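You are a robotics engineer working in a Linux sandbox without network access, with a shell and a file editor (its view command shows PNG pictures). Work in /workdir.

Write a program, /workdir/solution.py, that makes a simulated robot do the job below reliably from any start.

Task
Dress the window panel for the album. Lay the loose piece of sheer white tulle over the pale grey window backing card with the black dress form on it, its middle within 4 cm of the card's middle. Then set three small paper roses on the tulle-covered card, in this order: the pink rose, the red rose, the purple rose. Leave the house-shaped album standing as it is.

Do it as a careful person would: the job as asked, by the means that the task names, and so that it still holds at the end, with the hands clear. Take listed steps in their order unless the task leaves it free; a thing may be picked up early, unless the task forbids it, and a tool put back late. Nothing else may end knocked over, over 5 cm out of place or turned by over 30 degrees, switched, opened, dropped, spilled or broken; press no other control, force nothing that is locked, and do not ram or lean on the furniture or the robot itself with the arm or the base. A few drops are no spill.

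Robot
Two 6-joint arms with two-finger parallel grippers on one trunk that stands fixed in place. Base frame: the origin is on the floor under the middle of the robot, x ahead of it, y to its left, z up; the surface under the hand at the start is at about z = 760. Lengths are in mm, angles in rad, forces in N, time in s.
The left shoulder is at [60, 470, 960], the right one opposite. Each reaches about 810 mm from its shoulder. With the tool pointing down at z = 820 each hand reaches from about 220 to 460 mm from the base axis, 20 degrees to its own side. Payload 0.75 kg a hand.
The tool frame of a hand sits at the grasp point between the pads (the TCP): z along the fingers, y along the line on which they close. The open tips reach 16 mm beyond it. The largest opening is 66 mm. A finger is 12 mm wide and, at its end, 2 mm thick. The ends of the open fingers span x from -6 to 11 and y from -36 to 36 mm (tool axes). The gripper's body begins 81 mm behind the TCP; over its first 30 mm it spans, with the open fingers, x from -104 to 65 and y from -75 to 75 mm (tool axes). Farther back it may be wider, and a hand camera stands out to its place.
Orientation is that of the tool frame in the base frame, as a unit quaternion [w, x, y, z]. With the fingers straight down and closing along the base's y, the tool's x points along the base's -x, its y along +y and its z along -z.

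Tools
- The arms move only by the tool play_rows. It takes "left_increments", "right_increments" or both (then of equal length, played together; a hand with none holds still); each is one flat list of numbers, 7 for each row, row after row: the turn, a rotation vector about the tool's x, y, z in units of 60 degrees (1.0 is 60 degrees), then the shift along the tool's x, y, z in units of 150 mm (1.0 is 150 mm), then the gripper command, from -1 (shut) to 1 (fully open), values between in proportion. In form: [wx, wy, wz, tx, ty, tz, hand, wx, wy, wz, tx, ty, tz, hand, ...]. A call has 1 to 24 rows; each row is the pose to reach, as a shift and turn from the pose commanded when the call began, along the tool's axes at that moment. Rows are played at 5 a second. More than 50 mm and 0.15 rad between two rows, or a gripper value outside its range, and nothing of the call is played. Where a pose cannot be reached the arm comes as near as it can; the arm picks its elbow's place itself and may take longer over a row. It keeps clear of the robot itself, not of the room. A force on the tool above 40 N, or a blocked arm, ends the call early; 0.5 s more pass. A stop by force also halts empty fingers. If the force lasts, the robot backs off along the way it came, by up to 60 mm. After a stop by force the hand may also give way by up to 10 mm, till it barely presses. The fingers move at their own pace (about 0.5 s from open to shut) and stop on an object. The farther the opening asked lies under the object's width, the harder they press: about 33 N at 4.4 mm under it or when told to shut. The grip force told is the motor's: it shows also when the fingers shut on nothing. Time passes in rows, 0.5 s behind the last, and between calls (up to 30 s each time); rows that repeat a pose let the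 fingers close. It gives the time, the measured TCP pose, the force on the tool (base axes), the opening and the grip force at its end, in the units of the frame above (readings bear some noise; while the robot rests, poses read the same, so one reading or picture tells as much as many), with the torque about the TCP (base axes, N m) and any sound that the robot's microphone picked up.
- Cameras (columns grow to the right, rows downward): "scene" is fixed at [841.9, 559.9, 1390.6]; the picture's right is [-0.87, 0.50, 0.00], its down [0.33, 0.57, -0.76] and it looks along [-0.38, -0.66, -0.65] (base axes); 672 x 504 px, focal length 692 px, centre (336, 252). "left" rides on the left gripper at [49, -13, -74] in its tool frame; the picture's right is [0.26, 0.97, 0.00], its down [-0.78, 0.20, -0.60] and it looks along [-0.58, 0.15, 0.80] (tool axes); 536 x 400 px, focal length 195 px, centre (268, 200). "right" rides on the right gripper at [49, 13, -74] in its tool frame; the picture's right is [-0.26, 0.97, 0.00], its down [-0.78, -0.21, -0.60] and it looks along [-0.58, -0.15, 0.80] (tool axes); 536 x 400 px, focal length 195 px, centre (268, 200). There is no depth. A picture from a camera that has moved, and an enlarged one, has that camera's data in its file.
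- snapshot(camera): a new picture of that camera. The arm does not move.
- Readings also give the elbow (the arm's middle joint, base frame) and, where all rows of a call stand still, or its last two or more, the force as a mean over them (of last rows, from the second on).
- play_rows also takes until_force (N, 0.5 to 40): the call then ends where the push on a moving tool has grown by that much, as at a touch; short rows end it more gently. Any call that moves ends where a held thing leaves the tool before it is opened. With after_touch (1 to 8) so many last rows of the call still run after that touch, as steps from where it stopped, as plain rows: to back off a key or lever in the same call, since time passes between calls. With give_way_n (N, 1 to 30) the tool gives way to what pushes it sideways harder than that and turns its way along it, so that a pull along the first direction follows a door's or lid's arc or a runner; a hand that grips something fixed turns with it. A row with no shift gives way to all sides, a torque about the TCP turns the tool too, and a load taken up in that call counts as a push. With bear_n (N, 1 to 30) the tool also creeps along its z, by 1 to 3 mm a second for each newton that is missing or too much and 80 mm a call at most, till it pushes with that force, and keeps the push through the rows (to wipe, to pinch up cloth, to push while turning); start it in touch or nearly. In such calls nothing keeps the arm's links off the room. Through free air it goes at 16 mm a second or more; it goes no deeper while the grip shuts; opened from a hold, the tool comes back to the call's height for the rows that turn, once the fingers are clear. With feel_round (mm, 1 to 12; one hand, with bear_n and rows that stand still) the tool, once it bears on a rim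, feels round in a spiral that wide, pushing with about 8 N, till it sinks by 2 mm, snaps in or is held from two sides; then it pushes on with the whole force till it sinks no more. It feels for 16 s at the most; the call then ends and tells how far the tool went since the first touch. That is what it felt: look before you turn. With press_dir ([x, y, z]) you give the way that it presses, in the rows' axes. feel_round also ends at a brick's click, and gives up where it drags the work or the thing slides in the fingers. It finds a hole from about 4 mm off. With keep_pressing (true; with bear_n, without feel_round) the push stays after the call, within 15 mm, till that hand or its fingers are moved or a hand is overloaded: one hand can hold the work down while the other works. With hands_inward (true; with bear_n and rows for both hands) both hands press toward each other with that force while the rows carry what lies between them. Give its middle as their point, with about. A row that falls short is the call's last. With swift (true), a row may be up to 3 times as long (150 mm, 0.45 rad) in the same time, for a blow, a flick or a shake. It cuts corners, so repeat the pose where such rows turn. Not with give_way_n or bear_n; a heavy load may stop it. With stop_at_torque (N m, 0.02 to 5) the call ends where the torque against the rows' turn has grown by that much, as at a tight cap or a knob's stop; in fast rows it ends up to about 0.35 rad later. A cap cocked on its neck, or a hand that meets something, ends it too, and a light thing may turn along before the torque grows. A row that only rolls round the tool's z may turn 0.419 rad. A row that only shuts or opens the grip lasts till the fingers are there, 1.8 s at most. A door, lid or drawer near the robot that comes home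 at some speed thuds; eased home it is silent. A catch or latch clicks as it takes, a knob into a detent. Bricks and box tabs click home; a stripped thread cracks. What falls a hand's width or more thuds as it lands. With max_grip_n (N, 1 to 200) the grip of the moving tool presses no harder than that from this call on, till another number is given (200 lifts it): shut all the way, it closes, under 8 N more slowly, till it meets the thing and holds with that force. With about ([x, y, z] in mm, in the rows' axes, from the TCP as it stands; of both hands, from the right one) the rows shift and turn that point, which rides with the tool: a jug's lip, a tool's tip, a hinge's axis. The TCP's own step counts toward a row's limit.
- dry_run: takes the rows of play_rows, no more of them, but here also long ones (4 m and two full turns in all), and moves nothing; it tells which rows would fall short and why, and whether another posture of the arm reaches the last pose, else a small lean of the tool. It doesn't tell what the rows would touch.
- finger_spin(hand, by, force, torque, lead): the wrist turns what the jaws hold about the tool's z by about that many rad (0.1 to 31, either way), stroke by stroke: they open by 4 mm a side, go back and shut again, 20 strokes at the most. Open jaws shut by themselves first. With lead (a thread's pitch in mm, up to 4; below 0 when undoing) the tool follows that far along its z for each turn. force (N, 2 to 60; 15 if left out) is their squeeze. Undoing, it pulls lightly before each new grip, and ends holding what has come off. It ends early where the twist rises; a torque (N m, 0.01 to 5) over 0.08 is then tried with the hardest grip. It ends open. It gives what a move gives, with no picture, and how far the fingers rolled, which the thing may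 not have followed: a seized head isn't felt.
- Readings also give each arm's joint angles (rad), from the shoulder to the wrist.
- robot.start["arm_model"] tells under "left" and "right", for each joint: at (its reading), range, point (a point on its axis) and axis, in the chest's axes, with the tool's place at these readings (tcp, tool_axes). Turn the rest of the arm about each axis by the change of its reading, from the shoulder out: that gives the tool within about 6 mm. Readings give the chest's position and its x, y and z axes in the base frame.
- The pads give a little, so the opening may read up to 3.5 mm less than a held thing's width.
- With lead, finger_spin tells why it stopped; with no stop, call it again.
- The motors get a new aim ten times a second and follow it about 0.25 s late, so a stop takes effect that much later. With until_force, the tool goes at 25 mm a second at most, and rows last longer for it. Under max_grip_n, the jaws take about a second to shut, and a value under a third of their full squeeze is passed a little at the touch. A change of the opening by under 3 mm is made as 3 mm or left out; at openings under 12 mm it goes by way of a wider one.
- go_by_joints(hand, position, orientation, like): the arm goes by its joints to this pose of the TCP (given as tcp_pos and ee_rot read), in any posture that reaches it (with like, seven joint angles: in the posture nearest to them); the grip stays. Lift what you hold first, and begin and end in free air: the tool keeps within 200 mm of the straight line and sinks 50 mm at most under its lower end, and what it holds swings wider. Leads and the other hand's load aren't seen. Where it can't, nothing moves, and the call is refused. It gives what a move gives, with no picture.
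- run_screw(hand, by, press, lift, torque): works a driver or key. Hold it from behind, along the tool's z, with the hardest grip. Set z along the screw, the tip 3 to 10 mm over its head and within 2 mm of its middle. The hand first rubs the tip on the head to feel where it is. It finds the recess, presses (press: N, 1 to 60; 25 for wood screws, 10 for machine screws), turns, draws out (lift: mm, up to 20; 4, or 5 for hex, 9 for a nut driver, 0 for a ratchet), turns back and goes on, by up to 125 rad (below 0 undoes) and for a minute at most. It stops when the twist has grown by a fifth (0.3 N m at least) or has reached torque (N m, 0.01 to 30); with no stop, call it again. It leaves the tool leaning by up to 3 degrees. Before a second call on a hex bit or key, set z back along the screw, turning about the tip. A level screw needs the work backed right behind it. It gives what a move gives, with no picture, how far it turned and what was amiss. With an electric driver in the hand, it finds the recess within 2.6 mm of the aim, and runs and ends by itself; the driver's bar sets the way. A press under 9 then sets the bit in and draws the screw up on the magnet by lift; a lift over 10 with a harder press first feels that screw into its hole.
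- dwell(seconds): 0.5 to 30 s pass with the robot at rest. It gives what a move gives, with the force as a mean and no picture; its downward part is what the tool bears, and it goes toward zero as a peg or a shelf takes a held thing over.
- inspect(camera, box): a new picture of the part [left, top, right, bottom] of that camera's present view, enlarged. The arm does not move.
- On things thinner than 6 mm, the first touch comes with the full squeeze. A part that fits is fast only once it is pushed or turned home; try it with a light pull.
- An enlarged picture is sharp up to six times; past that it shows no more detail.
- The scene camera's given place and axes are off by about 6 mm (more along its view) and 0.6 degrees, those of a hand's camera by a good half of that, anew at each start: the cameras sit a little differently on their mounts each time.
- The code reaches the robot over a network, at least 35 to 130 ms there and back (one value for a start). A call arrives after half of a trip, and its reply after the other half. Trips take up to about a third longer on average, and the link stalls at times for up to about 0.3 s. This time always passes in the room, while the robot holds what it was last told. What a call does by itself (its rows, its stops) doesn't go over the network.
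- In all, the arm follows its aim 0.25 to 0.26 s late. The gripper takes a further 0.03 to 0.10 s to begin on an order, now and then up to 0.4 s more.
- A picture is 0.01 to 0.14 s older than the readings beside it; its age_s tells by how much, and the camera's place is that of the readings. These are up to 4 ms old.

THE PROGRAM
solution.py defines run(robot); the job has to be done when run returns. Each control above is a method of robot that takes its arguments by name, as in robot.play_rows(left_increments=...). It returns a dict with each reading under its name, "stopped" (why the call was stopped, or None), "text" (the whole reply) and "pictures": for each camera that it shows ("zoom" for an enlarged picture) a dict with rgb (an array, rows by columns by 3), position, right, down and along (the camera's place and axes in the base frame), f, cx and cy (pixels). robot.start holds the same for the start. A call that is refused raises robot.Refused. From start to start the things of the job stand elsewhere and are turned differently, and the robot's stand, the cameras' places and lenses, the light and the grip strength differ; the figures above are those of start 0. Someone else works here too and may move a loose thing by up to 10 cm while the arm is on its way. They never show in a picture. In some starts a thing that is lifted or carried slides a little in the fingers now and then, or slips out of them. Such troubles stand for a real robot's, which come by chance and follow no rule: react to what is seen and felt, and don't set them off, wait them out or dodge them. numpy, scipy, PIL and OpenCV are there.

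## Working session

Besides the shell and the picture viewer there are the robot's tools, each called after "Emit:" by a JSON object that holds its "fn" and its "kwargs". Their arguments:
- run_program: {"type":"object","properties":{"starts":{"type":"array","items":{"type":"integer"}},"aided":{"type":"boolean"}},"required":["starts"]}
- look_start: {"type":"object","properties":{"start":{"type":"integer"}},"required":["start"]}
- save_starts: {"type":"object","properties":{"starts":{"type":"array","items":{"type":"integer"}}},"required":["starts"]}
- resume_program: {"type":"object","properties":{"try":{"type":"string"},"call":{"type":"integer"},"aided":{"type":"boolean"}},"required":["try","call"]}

Start 0 reads:
clock: 0.0
left_tcp_pos: [383.6, 164.8, 943.3]
left_ee_rot: [-0.005, 0.0, 1.0, 0.003]
left_force: [0.1, -0.3, 0.0]
left_torque: [0.02, 0.0, -0.02]
left_gripper_width: 66.0
left_grasp_force: 0.1
left_joint angles: [0.756, 0.346, 0.0, 1.492, 0.002, 1.318, 0.754]
left_elbow: [175.1, 362.0, 1221.9]
right_tcp_pos: [329.8, -129.1, 1000.0]
right_ee_rot: [-0.003, 0.0, 1.0, -0.004]
right_force: [0.2, -0.8, 0.2]
right_torque: [-0.03, 0.07, 0.0]
right_gripper_width: 66.0
right_grasp_force: 0.0
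right_joint angles: [0.901, 0.276, 0.0, 1.405, 0.002, 1.473, 0.901]
right_elbow: [146.0, -361.0, 1232.2]
chest position: [0.1, 0.1, 959.9]
chest axes: [[1.0, -0.0002, 0.0], [0.0002, 1.0, 0.0], [0.0, 0.0, 1.0]]
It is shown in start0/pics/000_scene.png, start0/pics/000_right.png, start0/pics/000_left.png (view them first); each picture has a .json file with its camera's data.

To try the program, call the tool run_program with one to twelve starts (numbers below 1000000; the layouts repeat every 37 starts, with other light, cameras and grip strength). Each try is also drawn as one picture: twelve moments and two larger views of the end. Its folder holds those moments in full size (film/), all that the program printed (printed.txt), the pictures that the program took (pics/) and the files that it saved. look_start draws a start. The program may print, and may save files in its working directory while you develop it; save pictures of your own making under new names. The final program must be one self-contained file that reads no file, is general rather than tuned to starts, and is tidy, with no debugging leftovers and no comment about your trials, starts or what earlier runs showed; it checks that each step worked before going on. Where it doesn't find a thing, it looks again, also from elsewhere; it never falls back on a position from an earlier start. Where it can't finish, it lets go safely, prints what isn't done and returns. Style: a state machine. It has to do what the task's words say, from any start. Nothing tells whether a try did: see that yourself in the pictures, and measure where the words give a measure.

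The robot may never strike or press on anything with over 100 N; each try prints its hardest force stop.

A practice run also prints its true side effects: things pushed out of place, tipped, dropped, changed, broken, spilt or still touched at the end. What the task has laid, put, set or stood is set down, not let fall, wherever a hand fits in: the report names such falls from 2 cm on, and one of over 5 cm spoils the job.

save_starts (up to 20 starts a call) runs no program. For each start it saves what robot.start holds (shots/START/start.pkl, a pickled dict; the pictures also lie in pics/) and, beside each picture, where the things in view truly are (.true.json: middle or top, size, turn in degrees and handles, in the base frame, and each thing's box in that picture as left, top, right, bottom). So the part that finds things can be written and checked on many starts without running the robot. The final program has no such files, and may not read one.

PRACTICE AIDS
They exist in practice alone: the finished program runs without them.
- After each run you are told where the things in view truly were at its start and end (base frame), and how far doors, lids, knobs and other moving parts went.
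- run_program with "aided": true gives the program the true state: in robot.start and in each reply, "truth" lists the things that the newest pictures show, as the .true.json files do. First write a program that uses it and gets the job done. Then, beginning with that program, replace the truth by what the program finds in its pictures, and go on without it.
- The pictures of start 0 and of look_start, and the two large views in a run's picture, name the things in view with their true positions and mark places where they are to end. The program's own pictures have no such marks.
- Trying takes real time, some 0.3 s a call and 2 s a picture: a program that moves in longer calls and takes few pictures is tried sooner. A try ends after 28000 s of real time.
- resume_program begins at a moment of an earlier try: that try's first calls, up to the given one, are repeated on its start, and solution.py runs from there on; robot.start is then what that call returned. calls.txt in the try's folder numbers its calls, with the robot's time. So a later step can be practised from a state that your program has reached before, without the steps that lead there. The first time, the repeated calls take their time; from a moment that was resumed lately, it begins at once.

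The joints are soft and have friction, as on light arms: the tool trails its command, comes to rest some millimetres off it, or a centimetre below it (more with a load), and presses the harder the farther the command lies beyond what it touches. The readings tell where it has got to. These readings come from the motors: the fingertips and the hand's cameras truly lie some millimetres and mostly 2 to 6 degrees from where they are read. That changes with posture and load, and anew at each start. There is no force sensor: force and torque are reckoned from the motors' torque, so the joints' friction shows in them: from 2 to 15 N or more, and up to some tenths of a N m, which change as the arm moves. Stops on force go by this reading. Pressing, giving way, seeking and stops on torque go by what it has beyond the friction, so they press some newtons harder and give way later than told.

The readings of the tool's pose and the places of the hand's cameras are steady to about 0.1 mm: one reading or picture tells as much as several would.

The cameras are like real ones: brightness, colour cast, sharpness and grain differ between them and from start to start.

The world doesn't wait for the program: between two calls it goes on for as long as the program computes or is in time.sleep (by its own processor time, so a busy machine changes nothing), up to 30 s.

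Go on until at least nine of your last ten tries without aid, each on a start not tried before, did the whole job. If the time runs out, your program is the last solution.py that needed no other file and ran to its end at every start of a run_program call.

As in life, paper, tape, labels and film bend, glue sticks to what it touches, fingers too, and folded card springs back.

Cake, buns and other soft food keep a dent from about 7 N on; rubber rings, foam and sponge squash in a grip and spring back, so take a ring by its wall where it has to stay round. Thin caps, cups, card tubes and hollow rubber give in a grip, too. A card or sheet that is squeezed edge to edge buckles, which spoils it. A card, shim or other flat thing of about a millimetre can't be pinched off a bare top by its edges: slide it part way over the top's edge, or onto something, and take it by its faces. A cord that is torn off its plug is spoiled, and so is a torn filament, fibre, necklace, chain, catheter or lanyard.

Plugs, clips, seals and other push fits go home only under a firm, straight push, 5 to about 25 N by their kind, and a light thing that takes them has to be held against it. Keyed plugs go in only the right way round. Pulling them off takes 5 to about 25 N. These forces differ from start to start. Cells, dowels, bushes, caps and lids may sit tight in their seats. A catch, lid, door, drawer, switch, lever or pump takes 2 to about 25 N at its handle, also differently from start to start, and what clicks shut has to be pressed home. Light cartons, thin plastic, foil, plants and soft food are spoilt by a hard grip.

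```bash
cd /workdir; ls -laR . | head -50; cat start0/pics/*.json; nproc; free -g; python3 -V
```

```text
.:
total 16
drwxr-xr-x  4 agent agent 4096 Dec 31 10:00 .
drwxr-xr-x 22 root  root  4096 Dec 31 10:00 ..
drwxr-xr-x  2 agent agent 4096 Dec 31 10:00 pics
drwxr-xr-x  3 agent agent 4096 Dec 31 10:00 start0

./pics:
total 8
drwxr-xr-x 2 agent agent 4096 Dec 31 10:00 .
drwxr-xr-x 4 agent agent 4096 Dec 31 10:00 ..

./start0:
total 12
drwxr-xr-x 3 agent agent 4096 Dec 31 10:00 .
drwxr-xr-x 4 agent agent 4096 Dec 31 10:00 ..
drwxr-xr-x 2 agent agent 4096 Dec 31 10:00 pics

./start0/pics:
total 1176
drwxr-xr-x 2 agent agent   4096 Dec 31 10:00 .
drwxr-xr-x 3 agent agent   4096 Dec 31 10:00 ..
-rw-r--r-- 1 agent agent    195 Jan  1  1970 000_left.json
-rw-r--r-- 1 agent agent 354511 Jan  1  1970 000_left.png
-rw-r--r-- 1 agent agent    199 Jan  1  1970 000_right.json
-rw-r--r-- 1 agent agent 290508 Jan  1  1970 000_right.png
-rw-r--r-- 1 agent agent    195 Jan  1  1970 000_scene.json
-rw-r--r-- 1 agent agent 532594 Jan  1  1970 000_scene.png
{"position": [335.8, 151.1, 1017.5], "right": [-0.2577, 0.9662, 0.0095], "down": [0.7819, 0.2027, 0.5895], "along": [0.5676, 0.1594, -0.8077], "f": 194.9, "cx": 268.0, "cy": 200.0, "age_s": 0.02}{"position": [280.7, -115.5, 1074.2], "right": [0.2539, 0.9671, -0.0114], "down": [0.7809, -0.1979, 0.5926], "along": [0.5708, -0.1594, -0.8055], "f": 194.9, "cx": 268.0, "cy": 200.0, "age_s": 0.023}{"position": [841.9, 559.9, 1390.6], "right": [-0.8663, 0.4996, 0.0], "down": [0.3269, 0.5669, -0.7561], "along": [-0.3778, -0.655, -0.6544], "f": 692.4, "cx": 336.0, "cy": 252.0, "age_s": 0.096}2
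               total        used        free      shared  buff/cache   available
Mem:               3           0           3           0           0           3
Swap:              0           0           0
Python 3.13.15
```

View /workdir/start0/pics/000_scene.png

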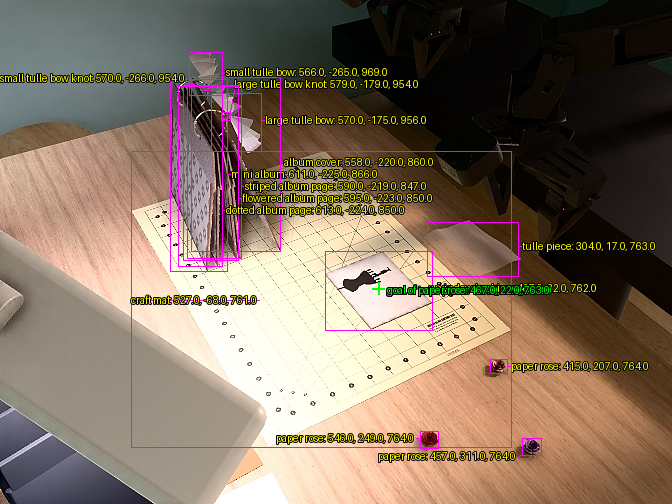

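View /workdir/start0/pics/000_right.png

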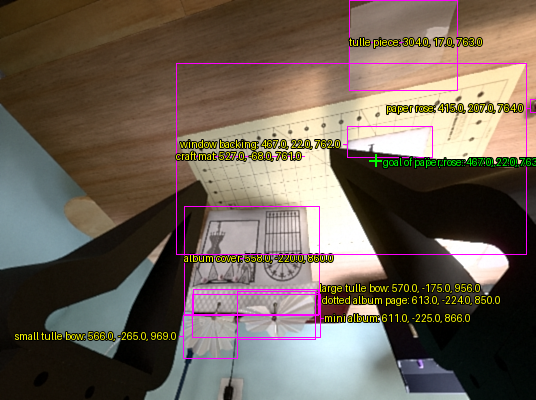

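View /workdir/start0/pics/000_left.png

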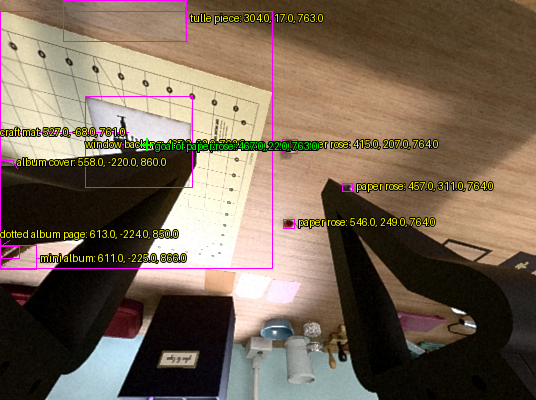

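Emit:
{"fn": "save_starts", "kwargs": {"starts": [0,1,2,3,4,5,6,7,8,9,10,11,12,13,14,15,16,17,18,19]}}

```text
shots/0: start.pkl, pics/000_scene.true.json, pics/000_right.true.json, pics/000_left.true.json
shots/1: start.pkl, pics/000_scene.true.json, pics/000_right.true.json, pics/000_left.true.json
shots/2: start.pkl, pics/000_scene.true.json, pics/000_right.true.json, pics/000_left.true.json
shots/3: start.pkl, pics/000_scene.true.json, pics/000_right.true.json, pics/000_left.true.json
shots/4: start.pkl, pics/000_scene.true.json, pics/000_right.true.json, pics/000_left.true.json
shots/5: start.pkl, pics/000_scene.true.json, pics/000_right.true.json, pics/000_left.true.json
shots/6: start.pkl, pics/000_scene.true.json, pics/000_right.true.json, pics/000_left.true.json
shots/7: start.pkl, pics/000_scene.true.json, pics/000_right.true.json, pics/000_left.true.json
shots/8: start.pkl, pics/000_scene.true.json, pics/000_right.true.json, pics/000_left.true.json
shots/9: start.pkl, pics/000_scene.true.json, pics/000_right.true.json, pics/000_left.true.json
shots/10: start.pkl, pics/000_scene.true.json, pics/000_right.true.json, pics/000_left.true.json
shots/11: start.pkl, pics/000_scene.true.json, pics/000_right.true.json, pics/000_left.true.json
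shots/12: start.pkl, pics/000_scene.true.json, pics/000_right.true.json, pics/000_left.true.json
shots/13: start.pkl, pics/000_scene.true.json, pics/000_right.true.json, pics/000_left.true.json
shots/14: start.pkl, pics/000_scene.true.json, pics/000_right.true.json, pics/000_left.true.json
shots/15: start.pkl, pics/000_scene.true.json, pics/000_right.true.json, pics/000_left.true.json
shots/16: start.pkl, pics/000_scene.true.json, pics/000_right.true.json, pics/000_left.true.json
shots/17: start.pkl, pics/000_scene.true.json, pics/000_right.true.json, pics/000_left.true.json
shots/18: start.pkl, pics/000_scene.true.json, pics/000_right.true.json, pics/000_left.true.json
shots/19: start.pkl, pics/000_scene.true.json, pics/000_right.true.json, pics/000_left.true.json
```

```bash
cd /workdir; ls -R shots/0; cat shots/0/pics/000_scene.true.json; python3 -c "
import pickle
d=pickle.load(open('shots/0/start.pkl','rb'))
for k,v in d.items():
    if k=='pictures':
        for c,p in v.items(): print(c,{a:(b.shape if a=='rgb' else b) for a,b in p.items()})
    else: print(k,repr(v))
"; pip list 2>/dev/null
```

```text
shots/0:
pics
start.pkl

shots/0/pics:
000_left.json
000_left.png
000_left.true.json
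000_right.json
000_right.png
000_right.true.json
000_scene.json
000_scene.png
000_scene.true.json
{"time_s": 0.0, "things": [{"name": "tulle piece", "centre": [304.0, 17.0, 763.0], "corners": [[348.0, -36.0, 760.0], [340.0, 71.0, 760.0], [258.0, 71.0, 760.0], [266.0, -36.0, 760.0]], "top_z": 766.0, "own_corners": [[258.0, 71.0, 760.0], [266.0, -36.0, 760.0], [348.0, -36.0, 760.0], [340.0, 71.0, 760.0]], "lies_open": 1.0, "box": [427, 222, 518, 276]}, {"name": "window backing", "top": [467.0, 22.0, 763.0], "size": [116.0, 92.0], "yaw": -92.0}, {"name": "paper rose", "centre": [415.0, 207.0, 764.0], "size": [21.0, 20.0, 8.0], "yaw": 115.0, "tilt": 0, "foot_top_z": [760.0, 768.0], "box": [490, 359, 507, 373]}, {"name": "paper rose", "centre": [546.0, 249.0, 764.0], "size": [21.0, 20.0, 8.0], "yaw": 24.0, "tilt": 0, "foot_top_z": [760.0, 768.0], "box": [420, 431, 438, 448]}, {"name": "paper rose", "centre": [457.0, 311.0, 764.0], "size": [21.0, 20.0, 8.0], "yaw": -127.0, "tilt": 0, "foot_top_z": [760.0, 768.0], "box": [522, 438, 541, 455]}, {"name": "mini album", "centre": [611.0, -225.0, 866.0], "size": [227.0, 93.0, 209.0], "yaw": -86.0, "tilt": 0, "foot_top_z": [761.0, 970.0], "box": [170, 79, 227, 271]}, {"name": "large tulle bow", "centre": [570.0, -175.0, 956.0], "corners": [[573.0, -228.0, 957.0], [579.0, -125.0, 950.0], [557.0, -122.0, 951.0], [566.0, -233.0, 946.0]], "top_z": 979.0, "own_corners": [[566.0, -233.0, 946.0], [568.0, -162.0, 978.0], [565.0, -146.0, 923.0], [573.0, -121.0, 932.0]], "lies_open": 0.31, "box": [211, 93, 261, 151]}, {"name": "window backing", "centre": [467.0, 22.0, 762.0], "size": [118.0, 94.0, 2.0], "yaw": -90.0, "tilt": 0, "foot_top_z": [761.0, 763.0], "box": [325, 251, 432, 330]}, {"name": "large tulle bow knot", "centre": [579.0, -179.0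, 954.0], "moves": "turns", "axis": [0.11, 0.99, 0.0], "pivot": [606.0, -120.0, 947.0], "now": -0.1, "shut_open": [0.0, 188.0], "box": [221, 112, 230, 120]}, {"name": "small tulle bow", "centre": [566.0, -265.0, 969.0], "corners": [[589.0, -238.0, 985.0], [555.0, -232.0, 966.0], [560.0, -306.0, 953.0], [576.0, -306.0, 982.0]], "top_z": 1000.0, "own_corners": [[558.0, -241.0, 995.0], [560.0, -262.0, 999.0], [558.0, -286.0, 994.0], [559.0, -231.0, 987.0]], "lies_open": 0.23, "box": [189, 52, 222, 95]}, {"name": "small tulle bow knot", "centre": [570.0, -266.0, 954.0], "moves": "turns", "axis": [0.11, 0.99, 0.0], "pivot": [606.0, -120.0, 947.0], "now": -0.0, "shut_open": [0.0, 188.0], "box": [203, 83, 211, 90]}, {"name": "album cover", "centre": [558.0, -220.0, 860.0], "handles": [[535.0, -316.0, 810.0]], "moves": "turns", "axis": [0.11, 0.99, 0.0], "pivot": [606.0, -120.0, 947.0], "now": 24.8, "shut_open": [0.0, 255.0], "box": [191, 77, 280, 251]}, {"name": "striped album page", "centre": [590.0, -219.0, 847.0], "handles": [[580.0, -318.0, 814.0]], "moves": "turns", "axis": [0.11, 0.99, 0.0], "pivot": [606.0, -120.0, 947.0], "now": 8.5, "shut_open": [0.0, 255.0], "box": [187, 85, 241, 258]}, {"name": "flowered album page", "centre": [595.0, -223.0, 850.0], "handles": [[585.0, -319.0, 814.0]], "moves": "turns", "axis": [0.11, 0.99, 0.0], "pivot": [606.0, -120.0, 947.0], "now": 9.6, "shut_open": [0.0, 255.0], "box": [183, 86, 238, 260]}, {"name": "craft mat", "top": [527.0, -68.0, 761.0], "size": [440.0, 300.0], "yaw": -90.0, "box": [131, 151, 511, 447]}, {"name": "dotted album page", "centre": [613.0, -224.0, 850.0], "handles": [[607.0, -321.0, 811.0]], "moves": "turns", "axis": [0.11, 0.99, 0.0], "pivot": [606.0, -120.0, 947.0], "now": 2.7, "shut_open": [0.0, 255.0], "box":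 [178, 86, 222, 266]}]}stopped None
text 'clock: 0.0\nleft_tcp_pos: [383.6, 164.8, 943.3]\nleft_ee_rot: [-0.005, 0.0, 1.0, 0.003]\nleft_force: [0.1, -0.3, 0.0]\nleft_torque: [0.02, 0.0, -0.02]\nleft_gripper_width: 66.0\nleft_grasp_force: 0.1\nleft_joint angles: [0.756, 0.346, 0.0, 1.492, 0.002, 1.318, 0.754]\nleft_elbow: [175.1, 362.0, 1221.9]\nright_tcp_pos: [329.8, -129.1, 1000.0]\nright_ee_rot: [-0.003, 0.0, 1.0, -0.004]\nright_force: [0.2, -0.8, 0.2]\nright_torque: [-0.03, 0.07, 0.0]\nright_gripper_width: 66.0\nright_grasp_force: 0.0\nright_joint angles: [0.901, 0.276, 0.0, 1.405, 0.002, 1.473, 0.901]\nright_elbow: [146.0, -361.0, 1232.2]\nchest position: [0.1, 0.1, 959.9]\nchest axes: [[1.0, -0.0002, 0.0], [0.0002, 1.0, 0.0], [0.0, 0.0, 1.0]]'
clock 0.0
left_tcp_pos [383.6, 164.8, 943.3]
left_ee_rot [-0.005, 0.0, 1.0, 0.003]
left_force [0.1, -0.3, 0.0]
left_torque [0.02, 0.0, -0.02]
left_gripper_width 66.0
left_grasp_force 0.1
left_joint angles [0.756, 0.346, 0.0, 1.492, 0.002, 1.318, 0.754]
left_elbow [175.1, 362.0, 1221.9]
right_tcp_pos [329.8, -129.1, 1000.0]
right_ee_rot [-0.003, 0.0, 1.0, -0.004]
right_force [0.2, -0.8, 0.2]
right_torque [-0.03, 0.07, 0.0]
right_gripper_width 66.0
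right_grasp_force 0.0
right_joint angles [0.901, 0.276, 0.0, 1.405, 0.002, 1.473, 0.901]
right_elbow [146.0, -361.0, 1232.2]
chest position [0.1, 0.1, 959.9]
chest axes [[1.0, -0.0002, 0.0], [0.0002, 1.0, 0.0], [0.0, 0.0, 1.0]]
scene {'position': array([ 841.9,  559.9, 1390.6]), 'right': array([-0.8663,  0.4996,  0.    ]), 'down': array([ 0.3269,  0.5669, -0.7561]), 'along': array([-0.3778, -0.655 , -0.6544]), 'f': 692.4, 'cx': 336.0, 'cy': 252.0, 'age_s': 0.096, 'rgb': (504, 672, 3)}
right {'position': array([ 280.7, -115.5, 1074.2]), 'right': array([ 0.2539,  0.9671, -0.0114]), 'down': array([ 0.7809, -0.1979,  0.5926]), 'along': array([ 0.5708, -0.1594, -0.8055]), 'f': 194.9, 'cx': 268.0, 'cy': 200.0, 'age_s': 0.023, 'rgb': (400, 536, 3)}
left {'position': array([ 335.8,  151.1, 1017.5]), 'right': array([-0.2577,  0.9662,  0.0095]), 'down': array([0.7819, 0.2027, 0.5895]), 'along': array([ 0.5676,  0.1594, -0.8077]), 'f': 194.9, 'cx': 268.0, 'cy': 200.0, 'age_s': 0.02, 'rgb': (400, 536, 3)}
arm_model {'left': {'at': [0.75538, 0.34627, 0.0, 1.49156, 0.00227, 1.31755, 0.75381], 'range': [[-3.05433, 3.05433], [-1.81514, 1.22173], [0.0, 0.0], [0.03491, 3.10669], [-3.05433, 3.05433], [-1.8326, 2.19911], [-3.05433, 3.05433]], 'point': [[60.0, 470.0, -48.0], [60.0, 470.0, 0.0], [60.0, 470.0, 0.0], [174.9, 361.8, 262.0], [315.4, 229.6, 209.2], [385.6, 163.4, 182.8], [384.4, 164.3, 78.1]], 'axis': [[0.0, 0.0, -1.0], [0.6855, 0.7281, 0.0], [0.0, 0.0, 0.0], [0.6855, 0.7281, 0.0], [-0.7023, 0.6612, 0.2638], [0.6851, 0.7285, -0.0021], [0.0114, -0.0078, 0.9999]], 'slides': [False, False, False, False, False, False, False], 'tcp': [383.4, 165.0, -16.9], 'tool_axes': [[-0.9999, 0.0001, 0.0106], [0.0002, 1.0, 0.0078], [-0.0106, 0.0078, -0.9999]]}, 'right': {'at': [0.90146, 0.27594, 0.0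, 1.40464, 0.00105, 1.47306, 0.89989], 'range': [[-3.05433, 3.05433], [-1.81514, 1.22173], [0.0, 0.0], [0.03491, 3.10669], [-3.05433, 3.05433], [-1.8326, 2.19911], [-3.05433, 3.05433]], 'point': [[60.0, -470.0, -48.1], [60.0, -470.0, 0.0], [60.0, -470.0, 0.0], [146.3, -361.0, 272.4], [269.6, -205.1, 250.5], [331.3, -127.1, 239.6], [330.4, -128.1, 134.8]], 'axis': [[0.0, 0.0, 1.0], [-0.7842, 0.6205, 0.0], [0.0, 0.0, 0.0], [-0.7842, 0.6205, 0.0], [0.6168, 0.7795, -0.1096], [-0.7841, 0.6206, 0.001], [-0.0083, -0.0089, -0.9999]], 'slides': [False, False, False, False, False, False, False], 'tcp': [329.7, -128.9, 39.8], 'tool_axes': [[-1.0, -0.0006, 0.0075], [-0.0006, 1.0, -0.0089], [-0.0075, -0.0089, -0.9999]]}}
```

```bash
cd /workdir; mkdir -p dev; cat > dev/summ.py <<'E'
import json,pickle,sys,glob,numpy as np
for s in sorted(int(x.split('/')[1]) for x in glob.glob('shots/*')):
    d=pickle.load(open(f'shots/{s}/start.pkl','rb'))
    T={}
    for c in ['scene','left','right']:
        for t in json.load(open(f'shots/{s}/pics/000_{c}.true.json'))['things']:
            T.setdefault((t['name'],tuple(t.get('centre',t.get('top')))),dict(t,seen=''))['seen']+=c[0]
    o=[]
    for (n,c),t in T.items():
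        c=[int(x) for x in c]
        if n=='tulle piece': o.append(f"tul{c} top{t['top_z']:.0f} {t['seen']}")
        elif n=='paper rose': o.append(f"r{c}{[int(x) for x in t['size']]}{t['seen']}")
        elif n=='window backing' and 'centre' in t: o.append(f"card{c}{[int(x) for x in t['size']]}{t['yaw']:.0f}")
        elif n=='mini album': o.append(f"alb{c}{t['yaw']:.0f}")
        elif n=='craft mat': o.append(f"mat{c}{t['yaw']:.0f}")
    p=d['pictures']['scene']
    print(s,' '.join(sorted(o)),'cam',p['position'].round(),p['f'],d['left_tcp_pos'],d['right_tcp_pos'],d['chest position'])
E
python3 dev/summ.py
cat > dev/mont.py <<'E'
import sys,cv2,numpy as np
def mont(ims,cols,scale=1.0,labels=None):
    ims=[cv2.resize(i,None,fx=scale,fy=scale,interpolation=cv2.INTER_AREA if scale<1 else cv2.INTER_CUBIC) for i in ims]
    h=max(i.shape[0] for i in ims);w=max(i.shape[1] for i in ims)
    rows=(len(ims)+cols-1)//cols
    o=np.zeros((rows*h,cols*w,3),np.uint8)
    for k,i in enumerate(ims):
        if i.ndim==2:i=cv2.cvtColor(i,cv2.COLOR_GRAY2BGR)
        y,x=(k//cols)*h,(k%cols)*w
        o[y:y+i.shape[0],x:x+i.shape[1]]=i
        if labels: cv2.putText(o,str(labels[k]),(x+3,y+14),0,0.5,(0,255,0),1)
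    return o
if __name__=='__main__':
    out,cols,scale=sys.argv[1],int(sys.argv[2]),float(sys.argv[3])
    fs=sys.argv[4:]
    cv2.imwrite(out,mont([cv2.imread(f) for f in fs],cols,scale,[f[-30:] for f in fs]))
E
python3 dev/mont.py dev/m1.png 3 1 shots/{0,1,2,3,4,5,6,7,8}/pics/000_scene.png
```

```text
0 alb[611, -225, 866]-86 card[467, 22, 762][118, 94, 2]-90 mat[527, -68, 761]-90 r[415, 207, 764][21, 20, 8]slr r[457, 311, 764][21, 20, 8]slr r[546, 249, 764][21, 20, 8]slr tul[304, 17, 763] top766 slr cam [ 842.  560. 1391.] 692.4 [383.6, 164.8, 943.3] [329.8, -129.1, 1000.0] [0.1, 0.1, 959.9]
1 alb[626, -254, 866]63 card[467, -28, 762][118, 94, 2]-90 mat[527, -118, 761]-90 r[395, 247, 764][21, 20, 8]slr r[411, 131, 764][21, 20, 8]slr r[576, 232, 764][21, 20, 8]slr tul[304, -33, 763] top766 slr cam [ 990. -171. 1576.] 692.4 [328.1, 132.7, 1005.7] [376.2, -182.1, 1015.9] [-0.1, 0.1, 960.0]
2 alb[606, 344, 866]34 card[315, 416, 762][118, 94, 2]-45 mat[421, 395, 761]-45 r[81, 730, 764][21, 20, 8]slr tul[203, 298, 763] top766 slr cam [ 261. 1078. 1647.] 692.4 [362.0, 414.6, 975.9] [500.1, -469.9, 970.6] [0.0, 0.2, 960.0]
3 alb[632, -172, 866]58 card[467, 22, 762][118, 94, 2]-90 mat[527, -68, 761]-90 r[406, 295, 764][21, 20, 8]slr r[472, 304, 764][21, 20, 8]slr r[607, 309, 764][21, 20, 8]slr tul[304, 17, 763] top766 slr cam [ 786.  516. 1519.] 621.1 [388.9, 152.0, 957.4] [335.5, -112.6, 987.0] [0.1, -0.0, 960.1]
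4 alb[630, -195, 866]53 card[467, 22, 762][118, 94, 2]-90 mat[527, -68, 761]-90 r[296, 250, 764][21, 20, 8]slr r[388, 286, 764][21, 20, 8]slr r[573, 373, 764][21, 20, 8]slr tul[304, 17, 763] top766 slr cam [ 901. -392. 1557.] 624.8 [470.4, 272.0, 945.8] [401.9, -113.5, 951.5] [0.1, -0.0, 960.0]
5 alb[567, -279, 866]-63 card[467, -28, 762][118, 94, 2]-90 mat[527, -118, 761]-90 r[254, 207, 764][21, 20, 8]slr r[438, 252, 764][21, 20, 8]slr r[513, 131, 764][21, 20, 8]slr tul[304, -33, 763] top766 slr cam [ 692.  357. 1601.] 680.6 [383.4, 165.8, 964.5] [377.0, -179.8, 978.2] [-0.0, -0.1, 959.9]
6 alb[606, -212, 866]180 card[467, -78, 762][118, 94, 2]-90 mat[527, -168, 761]-90 r[407, 132, 764][21, 20, 8]slr r[409, 279, 764][21, 20, 8]slr r[625, 90, 764][21, 20, 8]slr tul[304, -83, 763] top766 slr cam [ 693.  702. 1306.] 692.4 [350.4, 50.6, 984.6] [371.4, -192.0, 996.5] [0.0, 0.1, 960.2]
7 alb[378, -567, 866]-8 card[416, -315, 762][118, 94, 2]-135 mat[395, -421, 761]-135 r[404, -127, 764][21, 20, 8]slr r[580, -75, 764][21, 20, 8]slr r[736, -213, 764][21, 20, 8]slr tul[298, -203, 763] top766 slr cam [ 949.  591. 1530.] 692.4 [288.6, -17.9, 935.5] [286.2, -390.9, 983.0] [0.2, -0.1, 959.9]
8 alb[552, -241, 866]-44 mat[527, -68, 761]-90 r[311, 179, 764][21, 20, 8]slr r[383, 349, 764][21, 20, 8]slr r[635, 291, 764][21, 20, 8]slr tul[304, 17, 763] top766 slr cam [ 759. -662. 1372.] 692.4 [327.7, 134.3, 1027.9] [385.4, -161.0, 966.8] [0.1, 0.1, 960.0]
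9 alb[557, -236, 866]-148 card[467, 22, 762][118, 94, 2]-90 mat[527, -68, 761]-90 r[287, 333, 764][21, 20, 8]slr r[387, 241, 764][21, 20, 8]slr r[568, 312, 764][21, 20, 8]slr tul[304, 17, 763] top766 slr cam [ 804.  646. 1357.] 658.7 [314.3, 163.5, 1040.4] [389.8, -149.8, 942.9] [-0.1, 0.1, 960.0]
10 alb[553, -286, 866]-138 card[467, -28, 762][118, 94, 2]-90 mat[527, -118, 761]-90 r[411, 258, 764][21, 20, 8]slr r[466, 258, 764][21, 20, 8]slr r[660, 227, 764][21, 20, 8]slr tul[304, -33, 763] top766 slr cam [ 793. -407. 1607.] 587.1 [394.1, 140.3, 939.0] [323.7, -143.2, 1023.9] [-0.1, -0.0, 960.1]
11 alb[561, -200, 866]-124 mat[527, -68, 761]-90 r[322, 127, 764][21, 20, 8]slr r[408, 325, 764][21, 20, 8]slr r[650, 285, 764][21, 20, 8]slr tul[304, 17, 763] top766 slr cam [ 852.  367. 1558.] 579.4 [457.4, 274.2, 940.2] [391.8, -144.2, 943.6] [0.1, -0.3, 960.0]
12 alb[624, -32, 866]22 card[467, 72, 762][118, 94, 2]-90 mat[527, -18, 761]-90 r[357, 374, 764][21, 20, 8]slr r[405, 282, 764][21, 20, 8]slr r[523, 289, 764][21, 20, 8]slr tul[304, 67, 763] top766 slr cam [ 861.  695. 1362.] 692.4 [418.9, 306.3, 1020.0] [347.0, -66.2, 963.0] [0.2, 0.1, 959.9]
13 alb[626, -208, 866]49 card[467, 22, 762][118, 94, 2]-90 mat[527, -68, 761]-90 r[326, 228, 764][21, 20, 8]slr r[339, 111, 764][21, 20, 8]slr r[633, 219, 764][21, 20, 8]slr tul[304, 17, 763] top766 slr cam [ 957. -133. 1584.] 643.6 [420.1, 218.7, 972.1] [395.0, -136.7, 956.4] [0.0, -0.2, 960.1]
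14 alb[298, -552, 866]59 card[416, -315, 762][118, 94, 2]-135 mat[395, -421, 761]-135 r[552, -78, 764][21, 20, 8]slr r[600, -120, 764][21, 20, 8]slr r[740, -252, 764][21, 20, 8]slr tul[298, -203, 763] top766 slr cam [ 560.  319. 1460.] 610.8 [285.3, -46.8, 912.3] [405.9, -444.2, 1008.8] [-0.0, 0.1, 960.0]
15 alb[529, -200, 866]20 card[467, 22, 762][118, 94, 2]-90 mat[527, -68, 761]-90 r[343, 167, 764][21, 20, 8]slr r[388, 292, 764][21, 20, 8]slr r[514, 346, 764][21, 20, 8]slr tul[304, 17, 763] top766 slr cam [ 978.  420. 1418.] 673.8 [381.9, 170.8, 985.3] [400.9, -118.1, 940.7] [-0.0, -0.0, 959.8]
16 alb[607, -309, 866]161 card[467, -28, 762][118, 94, 2]-90 mat[527, -118, 761]-90 r[363, 275, 764][21, 20, 8]slr r[478, 306, 764][21, 20, 8]slr r[589, 214, 764][21, 20, 8]slr tul[304, -33, 763] top766 slr cam [ 994.  579. 1849.] 692.4 [330.1, 128.1, 1025.7] [354.0, -222.6, 974.8] [0.1, -0.1, 960.1]
17 alb[624, -279, 866]-60 card[467, -28, 762][118, 94, 2]-90 mat[527, -118, 761]-90 r[381, 166, 764][21, 20, 8]slr r[443, 296, 764][21, 20, 8]slr r[643, 186, 764][21, 20, 8]slr tul[304, -33, 763] top766 slr cam [ 690.  670. 1377.] 652.2 [388.0, 154.8, 940.7] [386.8, -158.3, 959.6] [-0.0, -0.0, 960.0]
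18 alb[621, -271, 866]-173 card[467, 22, 762][118, 94, 2]-90 mat[527, -68, 761]-90 r[472, 281, 764][21, 20, 8]slr r[475, 362, 764][21, 20, 8]slr r[548, 220, 764][21, 20, 8]slr tul[304, 17, 763] top766 slr cam [ 862. -658. 1332.] 692.4 [410.8, 216.7, 955.0] [397.2, -129.8, 963.4] [-0.2, -0.1, 960.1]
19 alb[659, -123, 866]-100 card[467, 22, 762][118, 94, 2]-90 mat[527, -68, 761]-90 r[342, 284, 764][21, 20, 8]slr r[356, 199, 764][21, 20, 8]slr r[594, 240, 764][21, 20, 8]slr tul[304, 17, 763] top766 slr cam [ 809.  364. 1576.] 659.3 [411.4, 173.8, 941.2] [395.5, -132.3, 940.5] [0.3, -0.1, 960.0]
```

View /workdir/dev/m1.png

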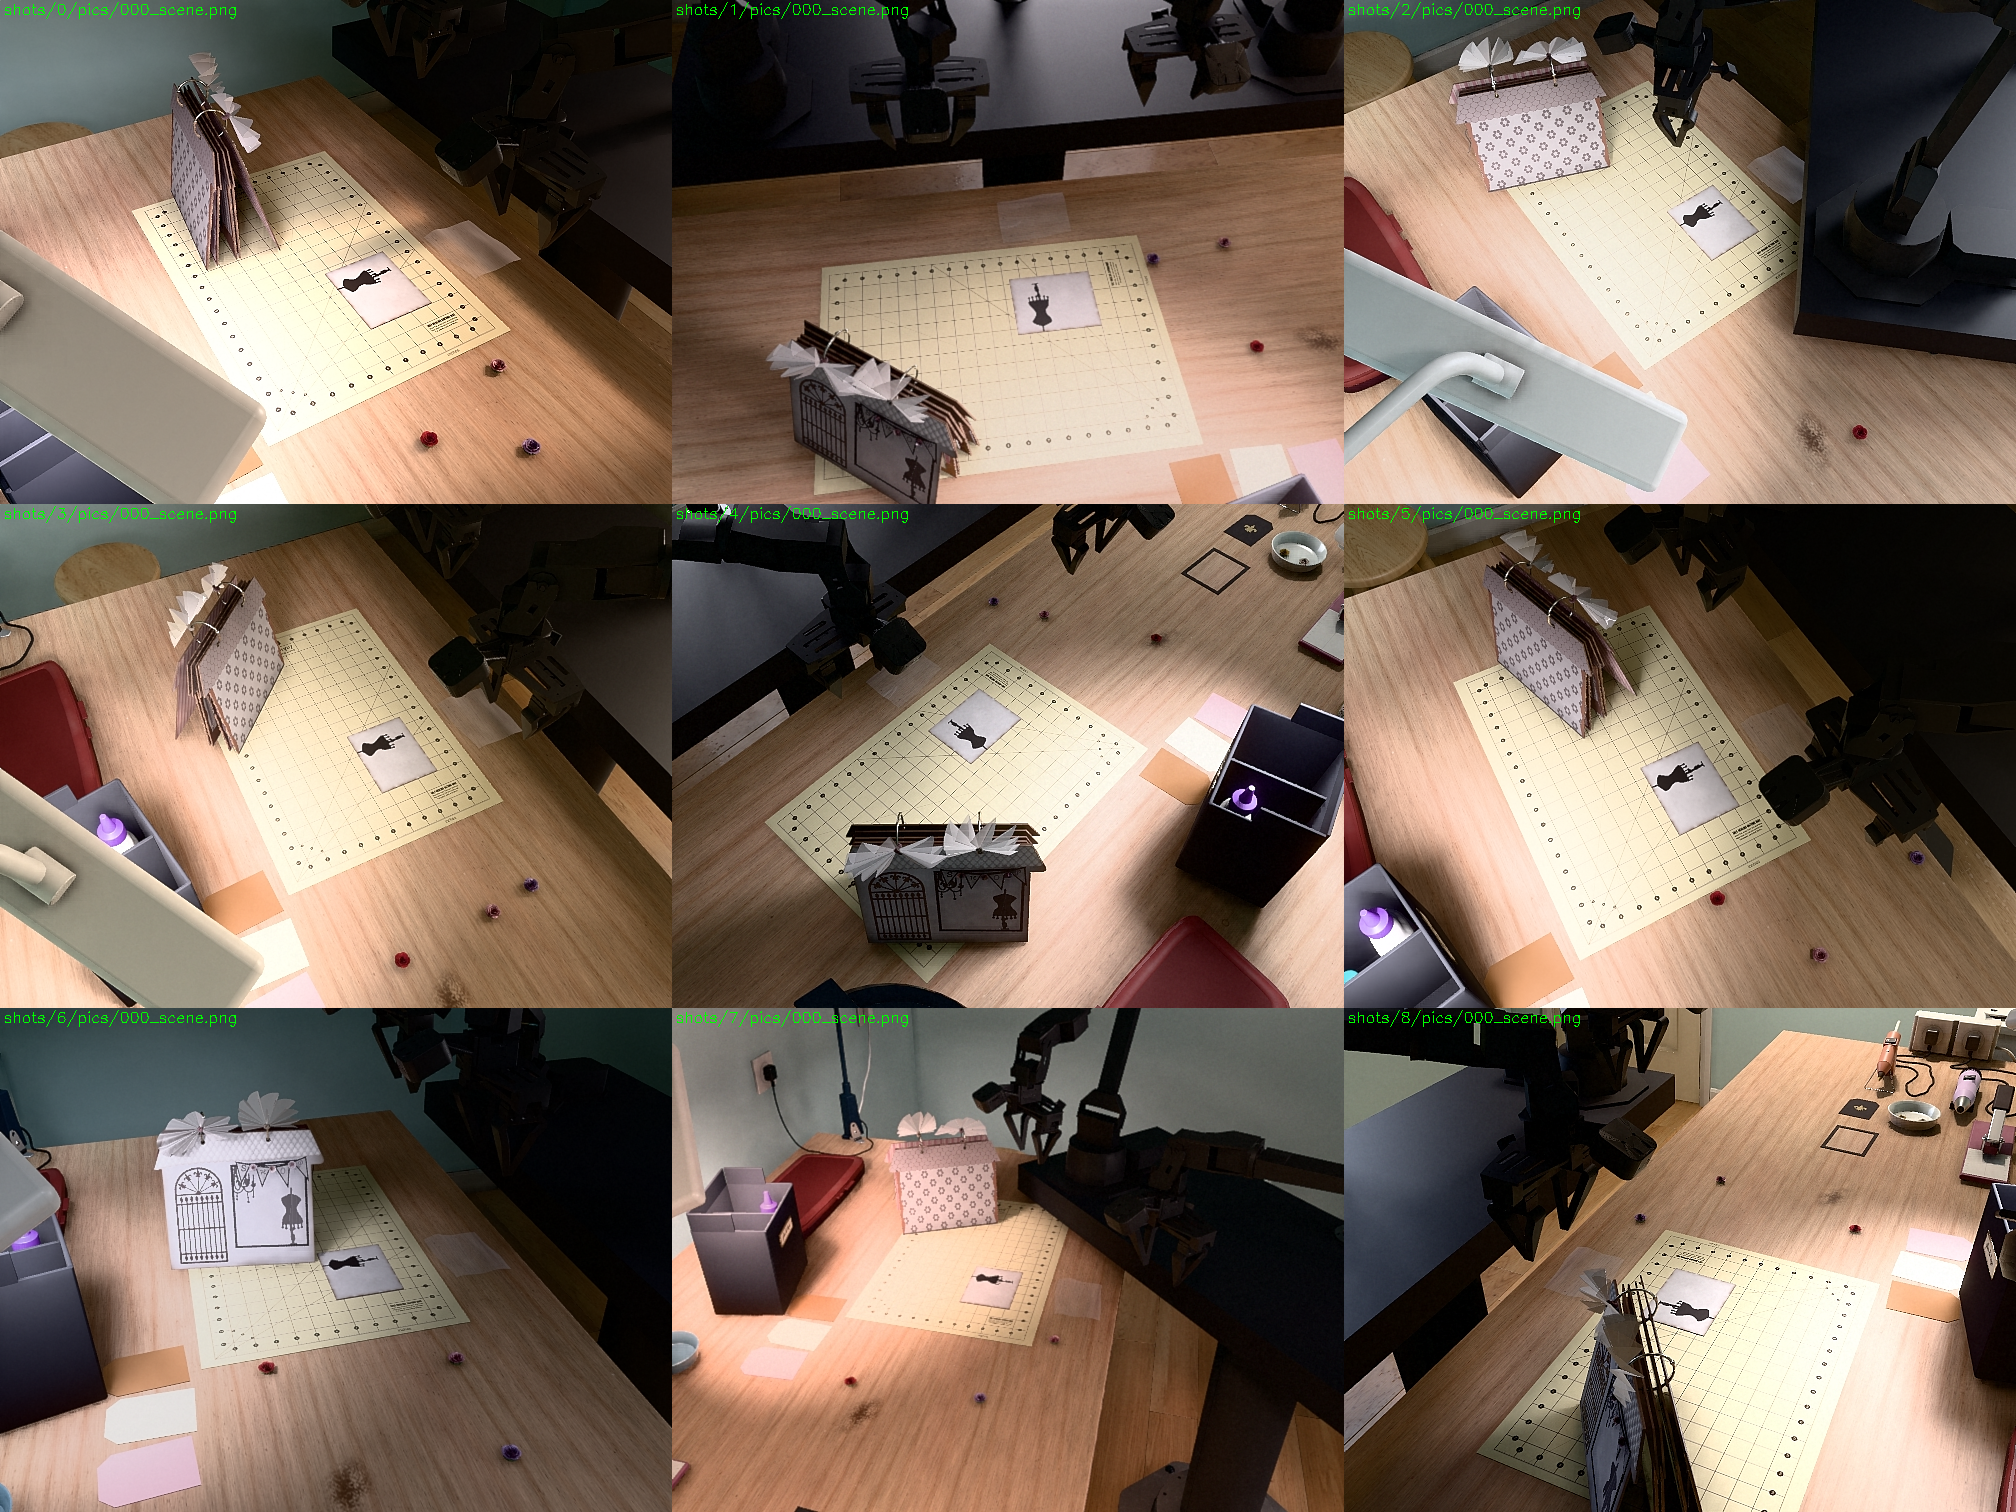

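Emit:
{"fn": "save_starts", "kwargs": {"starts": [20,21,22,23,24,25,26,27,28,29,30,31,32,33,34,35,36,37,39,76]}}

```text
shots/20: start.pkl, pics/000_scene.true.json, pics/000_right.true.json, pics/000_left.true.json
shots/21: start.pkl, pics/000_scene.true.json, pics/000_right.true.json, pics/000_left.true.json
shots/22: start.pkl, pics/000_scene.true.json, pics/000_right.true.json, pics/000_left.true.json
shots/23: start.pkl, pics/000_scene.true.json, pics/000_right.true.json, pics/000_left.true.json
shots/24: start.pkl, pics/000_scene.true.json, pics/000_right.true.json, pics/000_left.true.json
shots/25: start.pkl, pics/000_scene.true.json, pics/000_right.true.json, pics/000_left.true.json
shots/26: start.pkl, pics/000_scene.true.json, pics/000_right.true.json, pics/000_left.true.json
shots/27: start.pkl, pics/000_scene.true.json, pics/000_right.true.json, pics/000_left.true.json
shots/28: start.pkl, pics/000_scene.true.json, pics/000_right.true.json, pics/000_left.true.json
shots/29: start.pkl, pics/000_scene.true.json, pics/000_right.true.json, pics/000_left.true.json
shots/30: start.pkl, pics/000_scene.true.json, pics/000_right.true.json, pics/000_left.true.json
shots/31: start.pkl, pics/000_scene.true.json, pics/000_right.true.json, pics/000_left.true.json
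shots/32: start.pkl, pics/000_scene.true.json, pics/000_right.true.json, pics/000_left.true.json
shots/33: start.pkl, pics/000_scene.true.json, pics/000_right.true.json, pics/000_left.true.json
shots/34: start.pkl, pics/000_scene.true.json, pics/000_right.true.json, pics/000_left.true.json
shots/35: start.pkl, pics/000_scene.true.json, pics/000_right.true.json, pics/000_left.true.json
shots/36: start.pkl, pics/000_scene.true.json, pics/000_right.true.json, pics/000_left.true.json
shots/37: start.pkl, pics/000_scene.true.json, pics/000_right.true.json, pics/000_left.true.json
shots/39: start.pkl, pics/000_scene.true.json, pics/000_right.true.json, pics/000_left.true.json
shots/76: start.pkl, pics/000_scene.true.json, pics/000_right.true.json, pics/000_left.true.json
```

Emit:
{"fn": "look_start", "kwargs": {"start": 2}}

```text
clock: 0.0
left_tcp_pos: [362.0, 414.6, 975.9]
left_ee_rot: [-0.004, 0.001, 1.0, 0.0]
left_force: [0.8, 0.6, -0.8]
left_torque: [-0.03, 0.01, 0.02]
left_gripper_width: 65.9
left_grasp_force: 0.0
left_joint angles: [0.18, -0.122, 0.0, 1.995, 0.002, 1.278, 0.178]
left_elbow: [82.2, 466.0, 1264.8]
right_tcp_pos: [500.1, -469.9, 970.6]
right_ee_rot: [-0.006, 0.001, 1.0, -0.001]
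right_force: [0.2, -0.4, 0.3]
right_torque: [-0.06, -0.02, 0.03]
right_gripper_width: 65.9
right_grasp_force: 0.1
right_joint angles: [0.002, 0.309, 0.0, 1.454, -0.002, 1.393, 0.002]
right_elbow: [207.9, -470.0, 1227.9]
chest position: [0.0, 0.2, 960.0]
chest axes: [[1.0, 0.0, 0.0], [0.0, 1.0, 0.0], [0.0, 0.0, 1.0]]
pictures: runs/003_start2/pics/000_scene.png, runs/003_start2/pics/000_right.png, runs/003_start2/pics/000_left.png
```

```bash
cd /workdir; python3 dev/summ.py | tail -20 | sed 's/\[21, 20, 8\]//g; s/\[118, 94, 2\]/ /g'; python3 dev/mont.py dev/m1.png 3 1 runs/003_start2/pics/*.png shots/39/pics/*.png shots/76/pics/*.png
```

```text
20 alb[624, -146, 866]48 card[467, 72, 762] -90 mat[527, -18, 761]-90 r[255, 252, 764]slr r[416, 406, 764]slr r[587, 381, 764]slr tul[304, 67, 763] top766 slr cam [ 827.  519. 1582.] 606.8 [336.9, 248.1, 1034.0] [342.3, -88.3, 990.4] [0.0, 0.0, 959.9]
21 alb[645, -120, 865]94 card[467, 22, 762] -90 mat[527, -68, 761]-90 r[340, 215, 764]slr r[397, 228, 764]slr r[568, 324, 764]slr tul[304, 17, 763] top766 slr cam [ 571. 1068. 1486.] 692.4 [419.9, 255.5, 992.6] [340.9, -94.9, 988.5] [0.1, -0.1, 959.9]
22 alb[512, -246, 866]-160 r[272, 211, 764]slr r[445, 264, 764]slr r[611, 216, 764]slr tul[304, 17, 763] top766 slr cam [1025.   78. 1458.] 653.9 [372.6, 189.6, 954.7] [387.5, -156.9, 970.1] [0.0, -0.2, 960.0]
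23 alb[517, -255, 865]13 card[467, 22, 762] -90 mat[527, -68, 761]-90 r[310, 268, 764]slr r[395, 334, 764]slr r[540, 374, 764]slr tul[304, 17, 763] top766 slr cam [ 730.  612. 1471.] 540.4 [375.6, 183.1, 939.5] [321.2, -149.1, 1042.5] [-0.1, -0.0, 960.0]
24 alb[531, -235, 866]-62 card[467, 22, 762] -90 mat[527, -68, 761]-90 r[254, 206, 764]slr r[480, 340, 764]slr r[611, 241, 764]slr tul[304, 17, 763] top766 slr cam [ 908. -476. 1436.] 692.4 [374.9, 184.7, 1008.8] [394.1, -138.4, 952.9] [-0.2, -0.0, 960.1]
25 alb[604, -233, 866]-121 card[467, 22, 762] -90 r[377, 290, 764]slr r[382, 200, 764]slr r[612, 216, 764]slr tul[304, 17, 763] top766 slr cam [ 606. -541. 1579.] 664.9 [318.7, 154.9, 1042.4] [319.8, -151.6, 1031.4] [0.0, -0.0, 960.0]
26 alb[542, -119, 866]168 card[467, 72, 762] -90 mat[527, -18, 761]-90 r[387, 299, 764]slr r[460, 407, 764]slr r[633, 340, 764]slr tul[304, 67, 763] top766 slr cam [ 819.  604. 1459.] 564.3 [410.2, 283.2, 961.6] [333.9, -116.8, 1036.8] [-0.1, 0.1, 960.1]
27 alb[618, -126, 866]-163 card[467, 22, 762] -90 mat[527, -68, 761]-90 r[417, 217, 764]slr r[439, 274, 764]slr r[611, 319, 764]slr tul[304, 17, 763] top766 slr cam [ 907.  509. 1455.] 589.3 [374.8, 184.5, 955.4] [334.2, -116.5, 1027.4] [-0.1, -0.2, 959.9]
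28 alb[527, -234, 866]122 card[467, 22, 762] -90 r[360, 183, 764]slr r[376, 327, 764]slr r[522, 205, 764]slr tul[304, 17, 763] top766 slr cam [ 856.  366. 1543.] 678.2 [383.4, 165.9, 941.7] [383.6, -166.3, 941.1] [0.1, -0.0, 960.2]
29 alb[625, -136, 866]143 card[467, 22, 762] -90 mat[527, -68, 761]-90 r[404, 221, 764]slr r[445, 265, 764]slr r[641, 332, 764]slr tul[304, 17, 763] top766 slr cam [ 928.  626. 1857.] 692.4 [386.0, 161.0, 981.6] [328.8, -131.4, 1020.3] [0.1, 0.2, 959.9]
30 alb[623, -119, 866]-11 mat[527, -68, 761]-90 r[348, 326, 764]slr r[455, 282, 764]slr r[643, 268, 764]slr tul[304, 17, 763] top766 slr cam [ 931.  -66. 1581.] 612.5 [380.4, 174.0, 980.6] [381.7, -170.6, 977.4] [0.0, 0.0, 960.1]
31 alb[570, -192, 866]-140 card[467, 72, 762] -90 mat[527, -18, 761]-90 r[389, 254, 764]slr r[412, 385, 764]slr r[536, 266, 764]slr tul[304, 67, 763] top766 slr cam [ 982.  651. 1828.] 692.4 [364.6, 204.8, 979.3] [278.5, -81.3, 1044.9] [0.0, 0.1, 960.1]
32 alb[527, 423, 866]-146 card[315, 416, 762] -45 mat[421, 395, 761]-45 r[203, 698, 764]slr r[210, 540, 764]slr tul[203, 298, 763] top766 slr cam [ 890. -415. 1697.] 692.4 [313.4, 441.4, 959.1] [499.7, -469.5, 952.8] [-0.1, 0.4, 960.0]
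33 alb[604, -203, 866]-161 card[467, 72, 762] -90 mat[527, -18, 761]-90 r[287, 324, 764]slr r[329, 296, 764]slr r[515, 338, 764]slr tul[304, 67, 763] top766 slr cam [ 994.  352. 1510.] 612.0 [394.1, 272.6, 944.7] [338.8, -103.6, 997.1] [0.0, -0.0, 959.8]
34 alb[629, -189, 866]90 card[467, 22, 762] -90 mat[527, -68, 761]-90 r[328, 372, 764]slr r[395, 291, 764]slr r[541, 187, 764]slr tul[304, 17, 763] top766 slr cam [ 763. -576. 1422.] 692.4 [425.5, 214.1, 937.1] [324.4, -141.9, 991.2] [-0.0, -0.2, 960.0]
35 alb[616, -231, 866]-66 card[467, -28, 762] -90 mat[527, -118, 761]-90 r[279, 270, 764]slr r[339, 159, 764]slr r[550, 343, 764]slr tul[304, -33, 763] top766 slr cam [1042. -120. 1559.] 636.9 [342.9, 89.9, 1018.0] [316.2, -159.8, 1045.3] [-0.2, 0.1, 960.2]
36 alb[544, -230, 866]-5 card[467, -28, 762] -90 mat[527, -118, 761]-90 r[450, 201, 764]slr r[451, 323, 764]slr r[517, 300, 764]slr tul[304, -33, 763] top766 slr cam [ 943.  332. 1496.] 675.7 [392.4, 143.5, 968.4] [373.8, -186.6, 949.7] [0.0, 0.1, 959.9]
37 alb[611, -225, 866]-86 card[467, 22, 762] -90 mat[527, -68, 761]-90 r[415, 207, 764]slr r[457, 311, 764]slr r[546, 249, 764]slr tul[304, 17, 763] top766 slr cam [1000.  -50. 1551.] 645.7 [371.6, 191.3, 985.6] [333.0, -120.3, 1044.5] [0.1, 0.1, 960.0]
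39 alb[606, 344, 866]34 card[315, 416, 762] -45 mat[421, 395, 761]-45 r[81, 730, 764]slr tul[203, 298, 763] top766 slr cam [ 284.  942. 1782.] 692.4 [356.6, 374.3, 1011.3] [498.9, -469.9, 907.9] [0.1, -0.1, 960.3]
76 alb[606, 344, 866]34 card[315, 416, 762] -45 mat[421, 395, 761]-45 r[81, 730, 764]slr tul[203, 298, 763] top766 slr cam [ 249. 1039. 1690.] 692.4 [342.4, 465.8, 976.9] [499.4, -469.9, 971.6] [-0.1, -0.1, 960.0]
```

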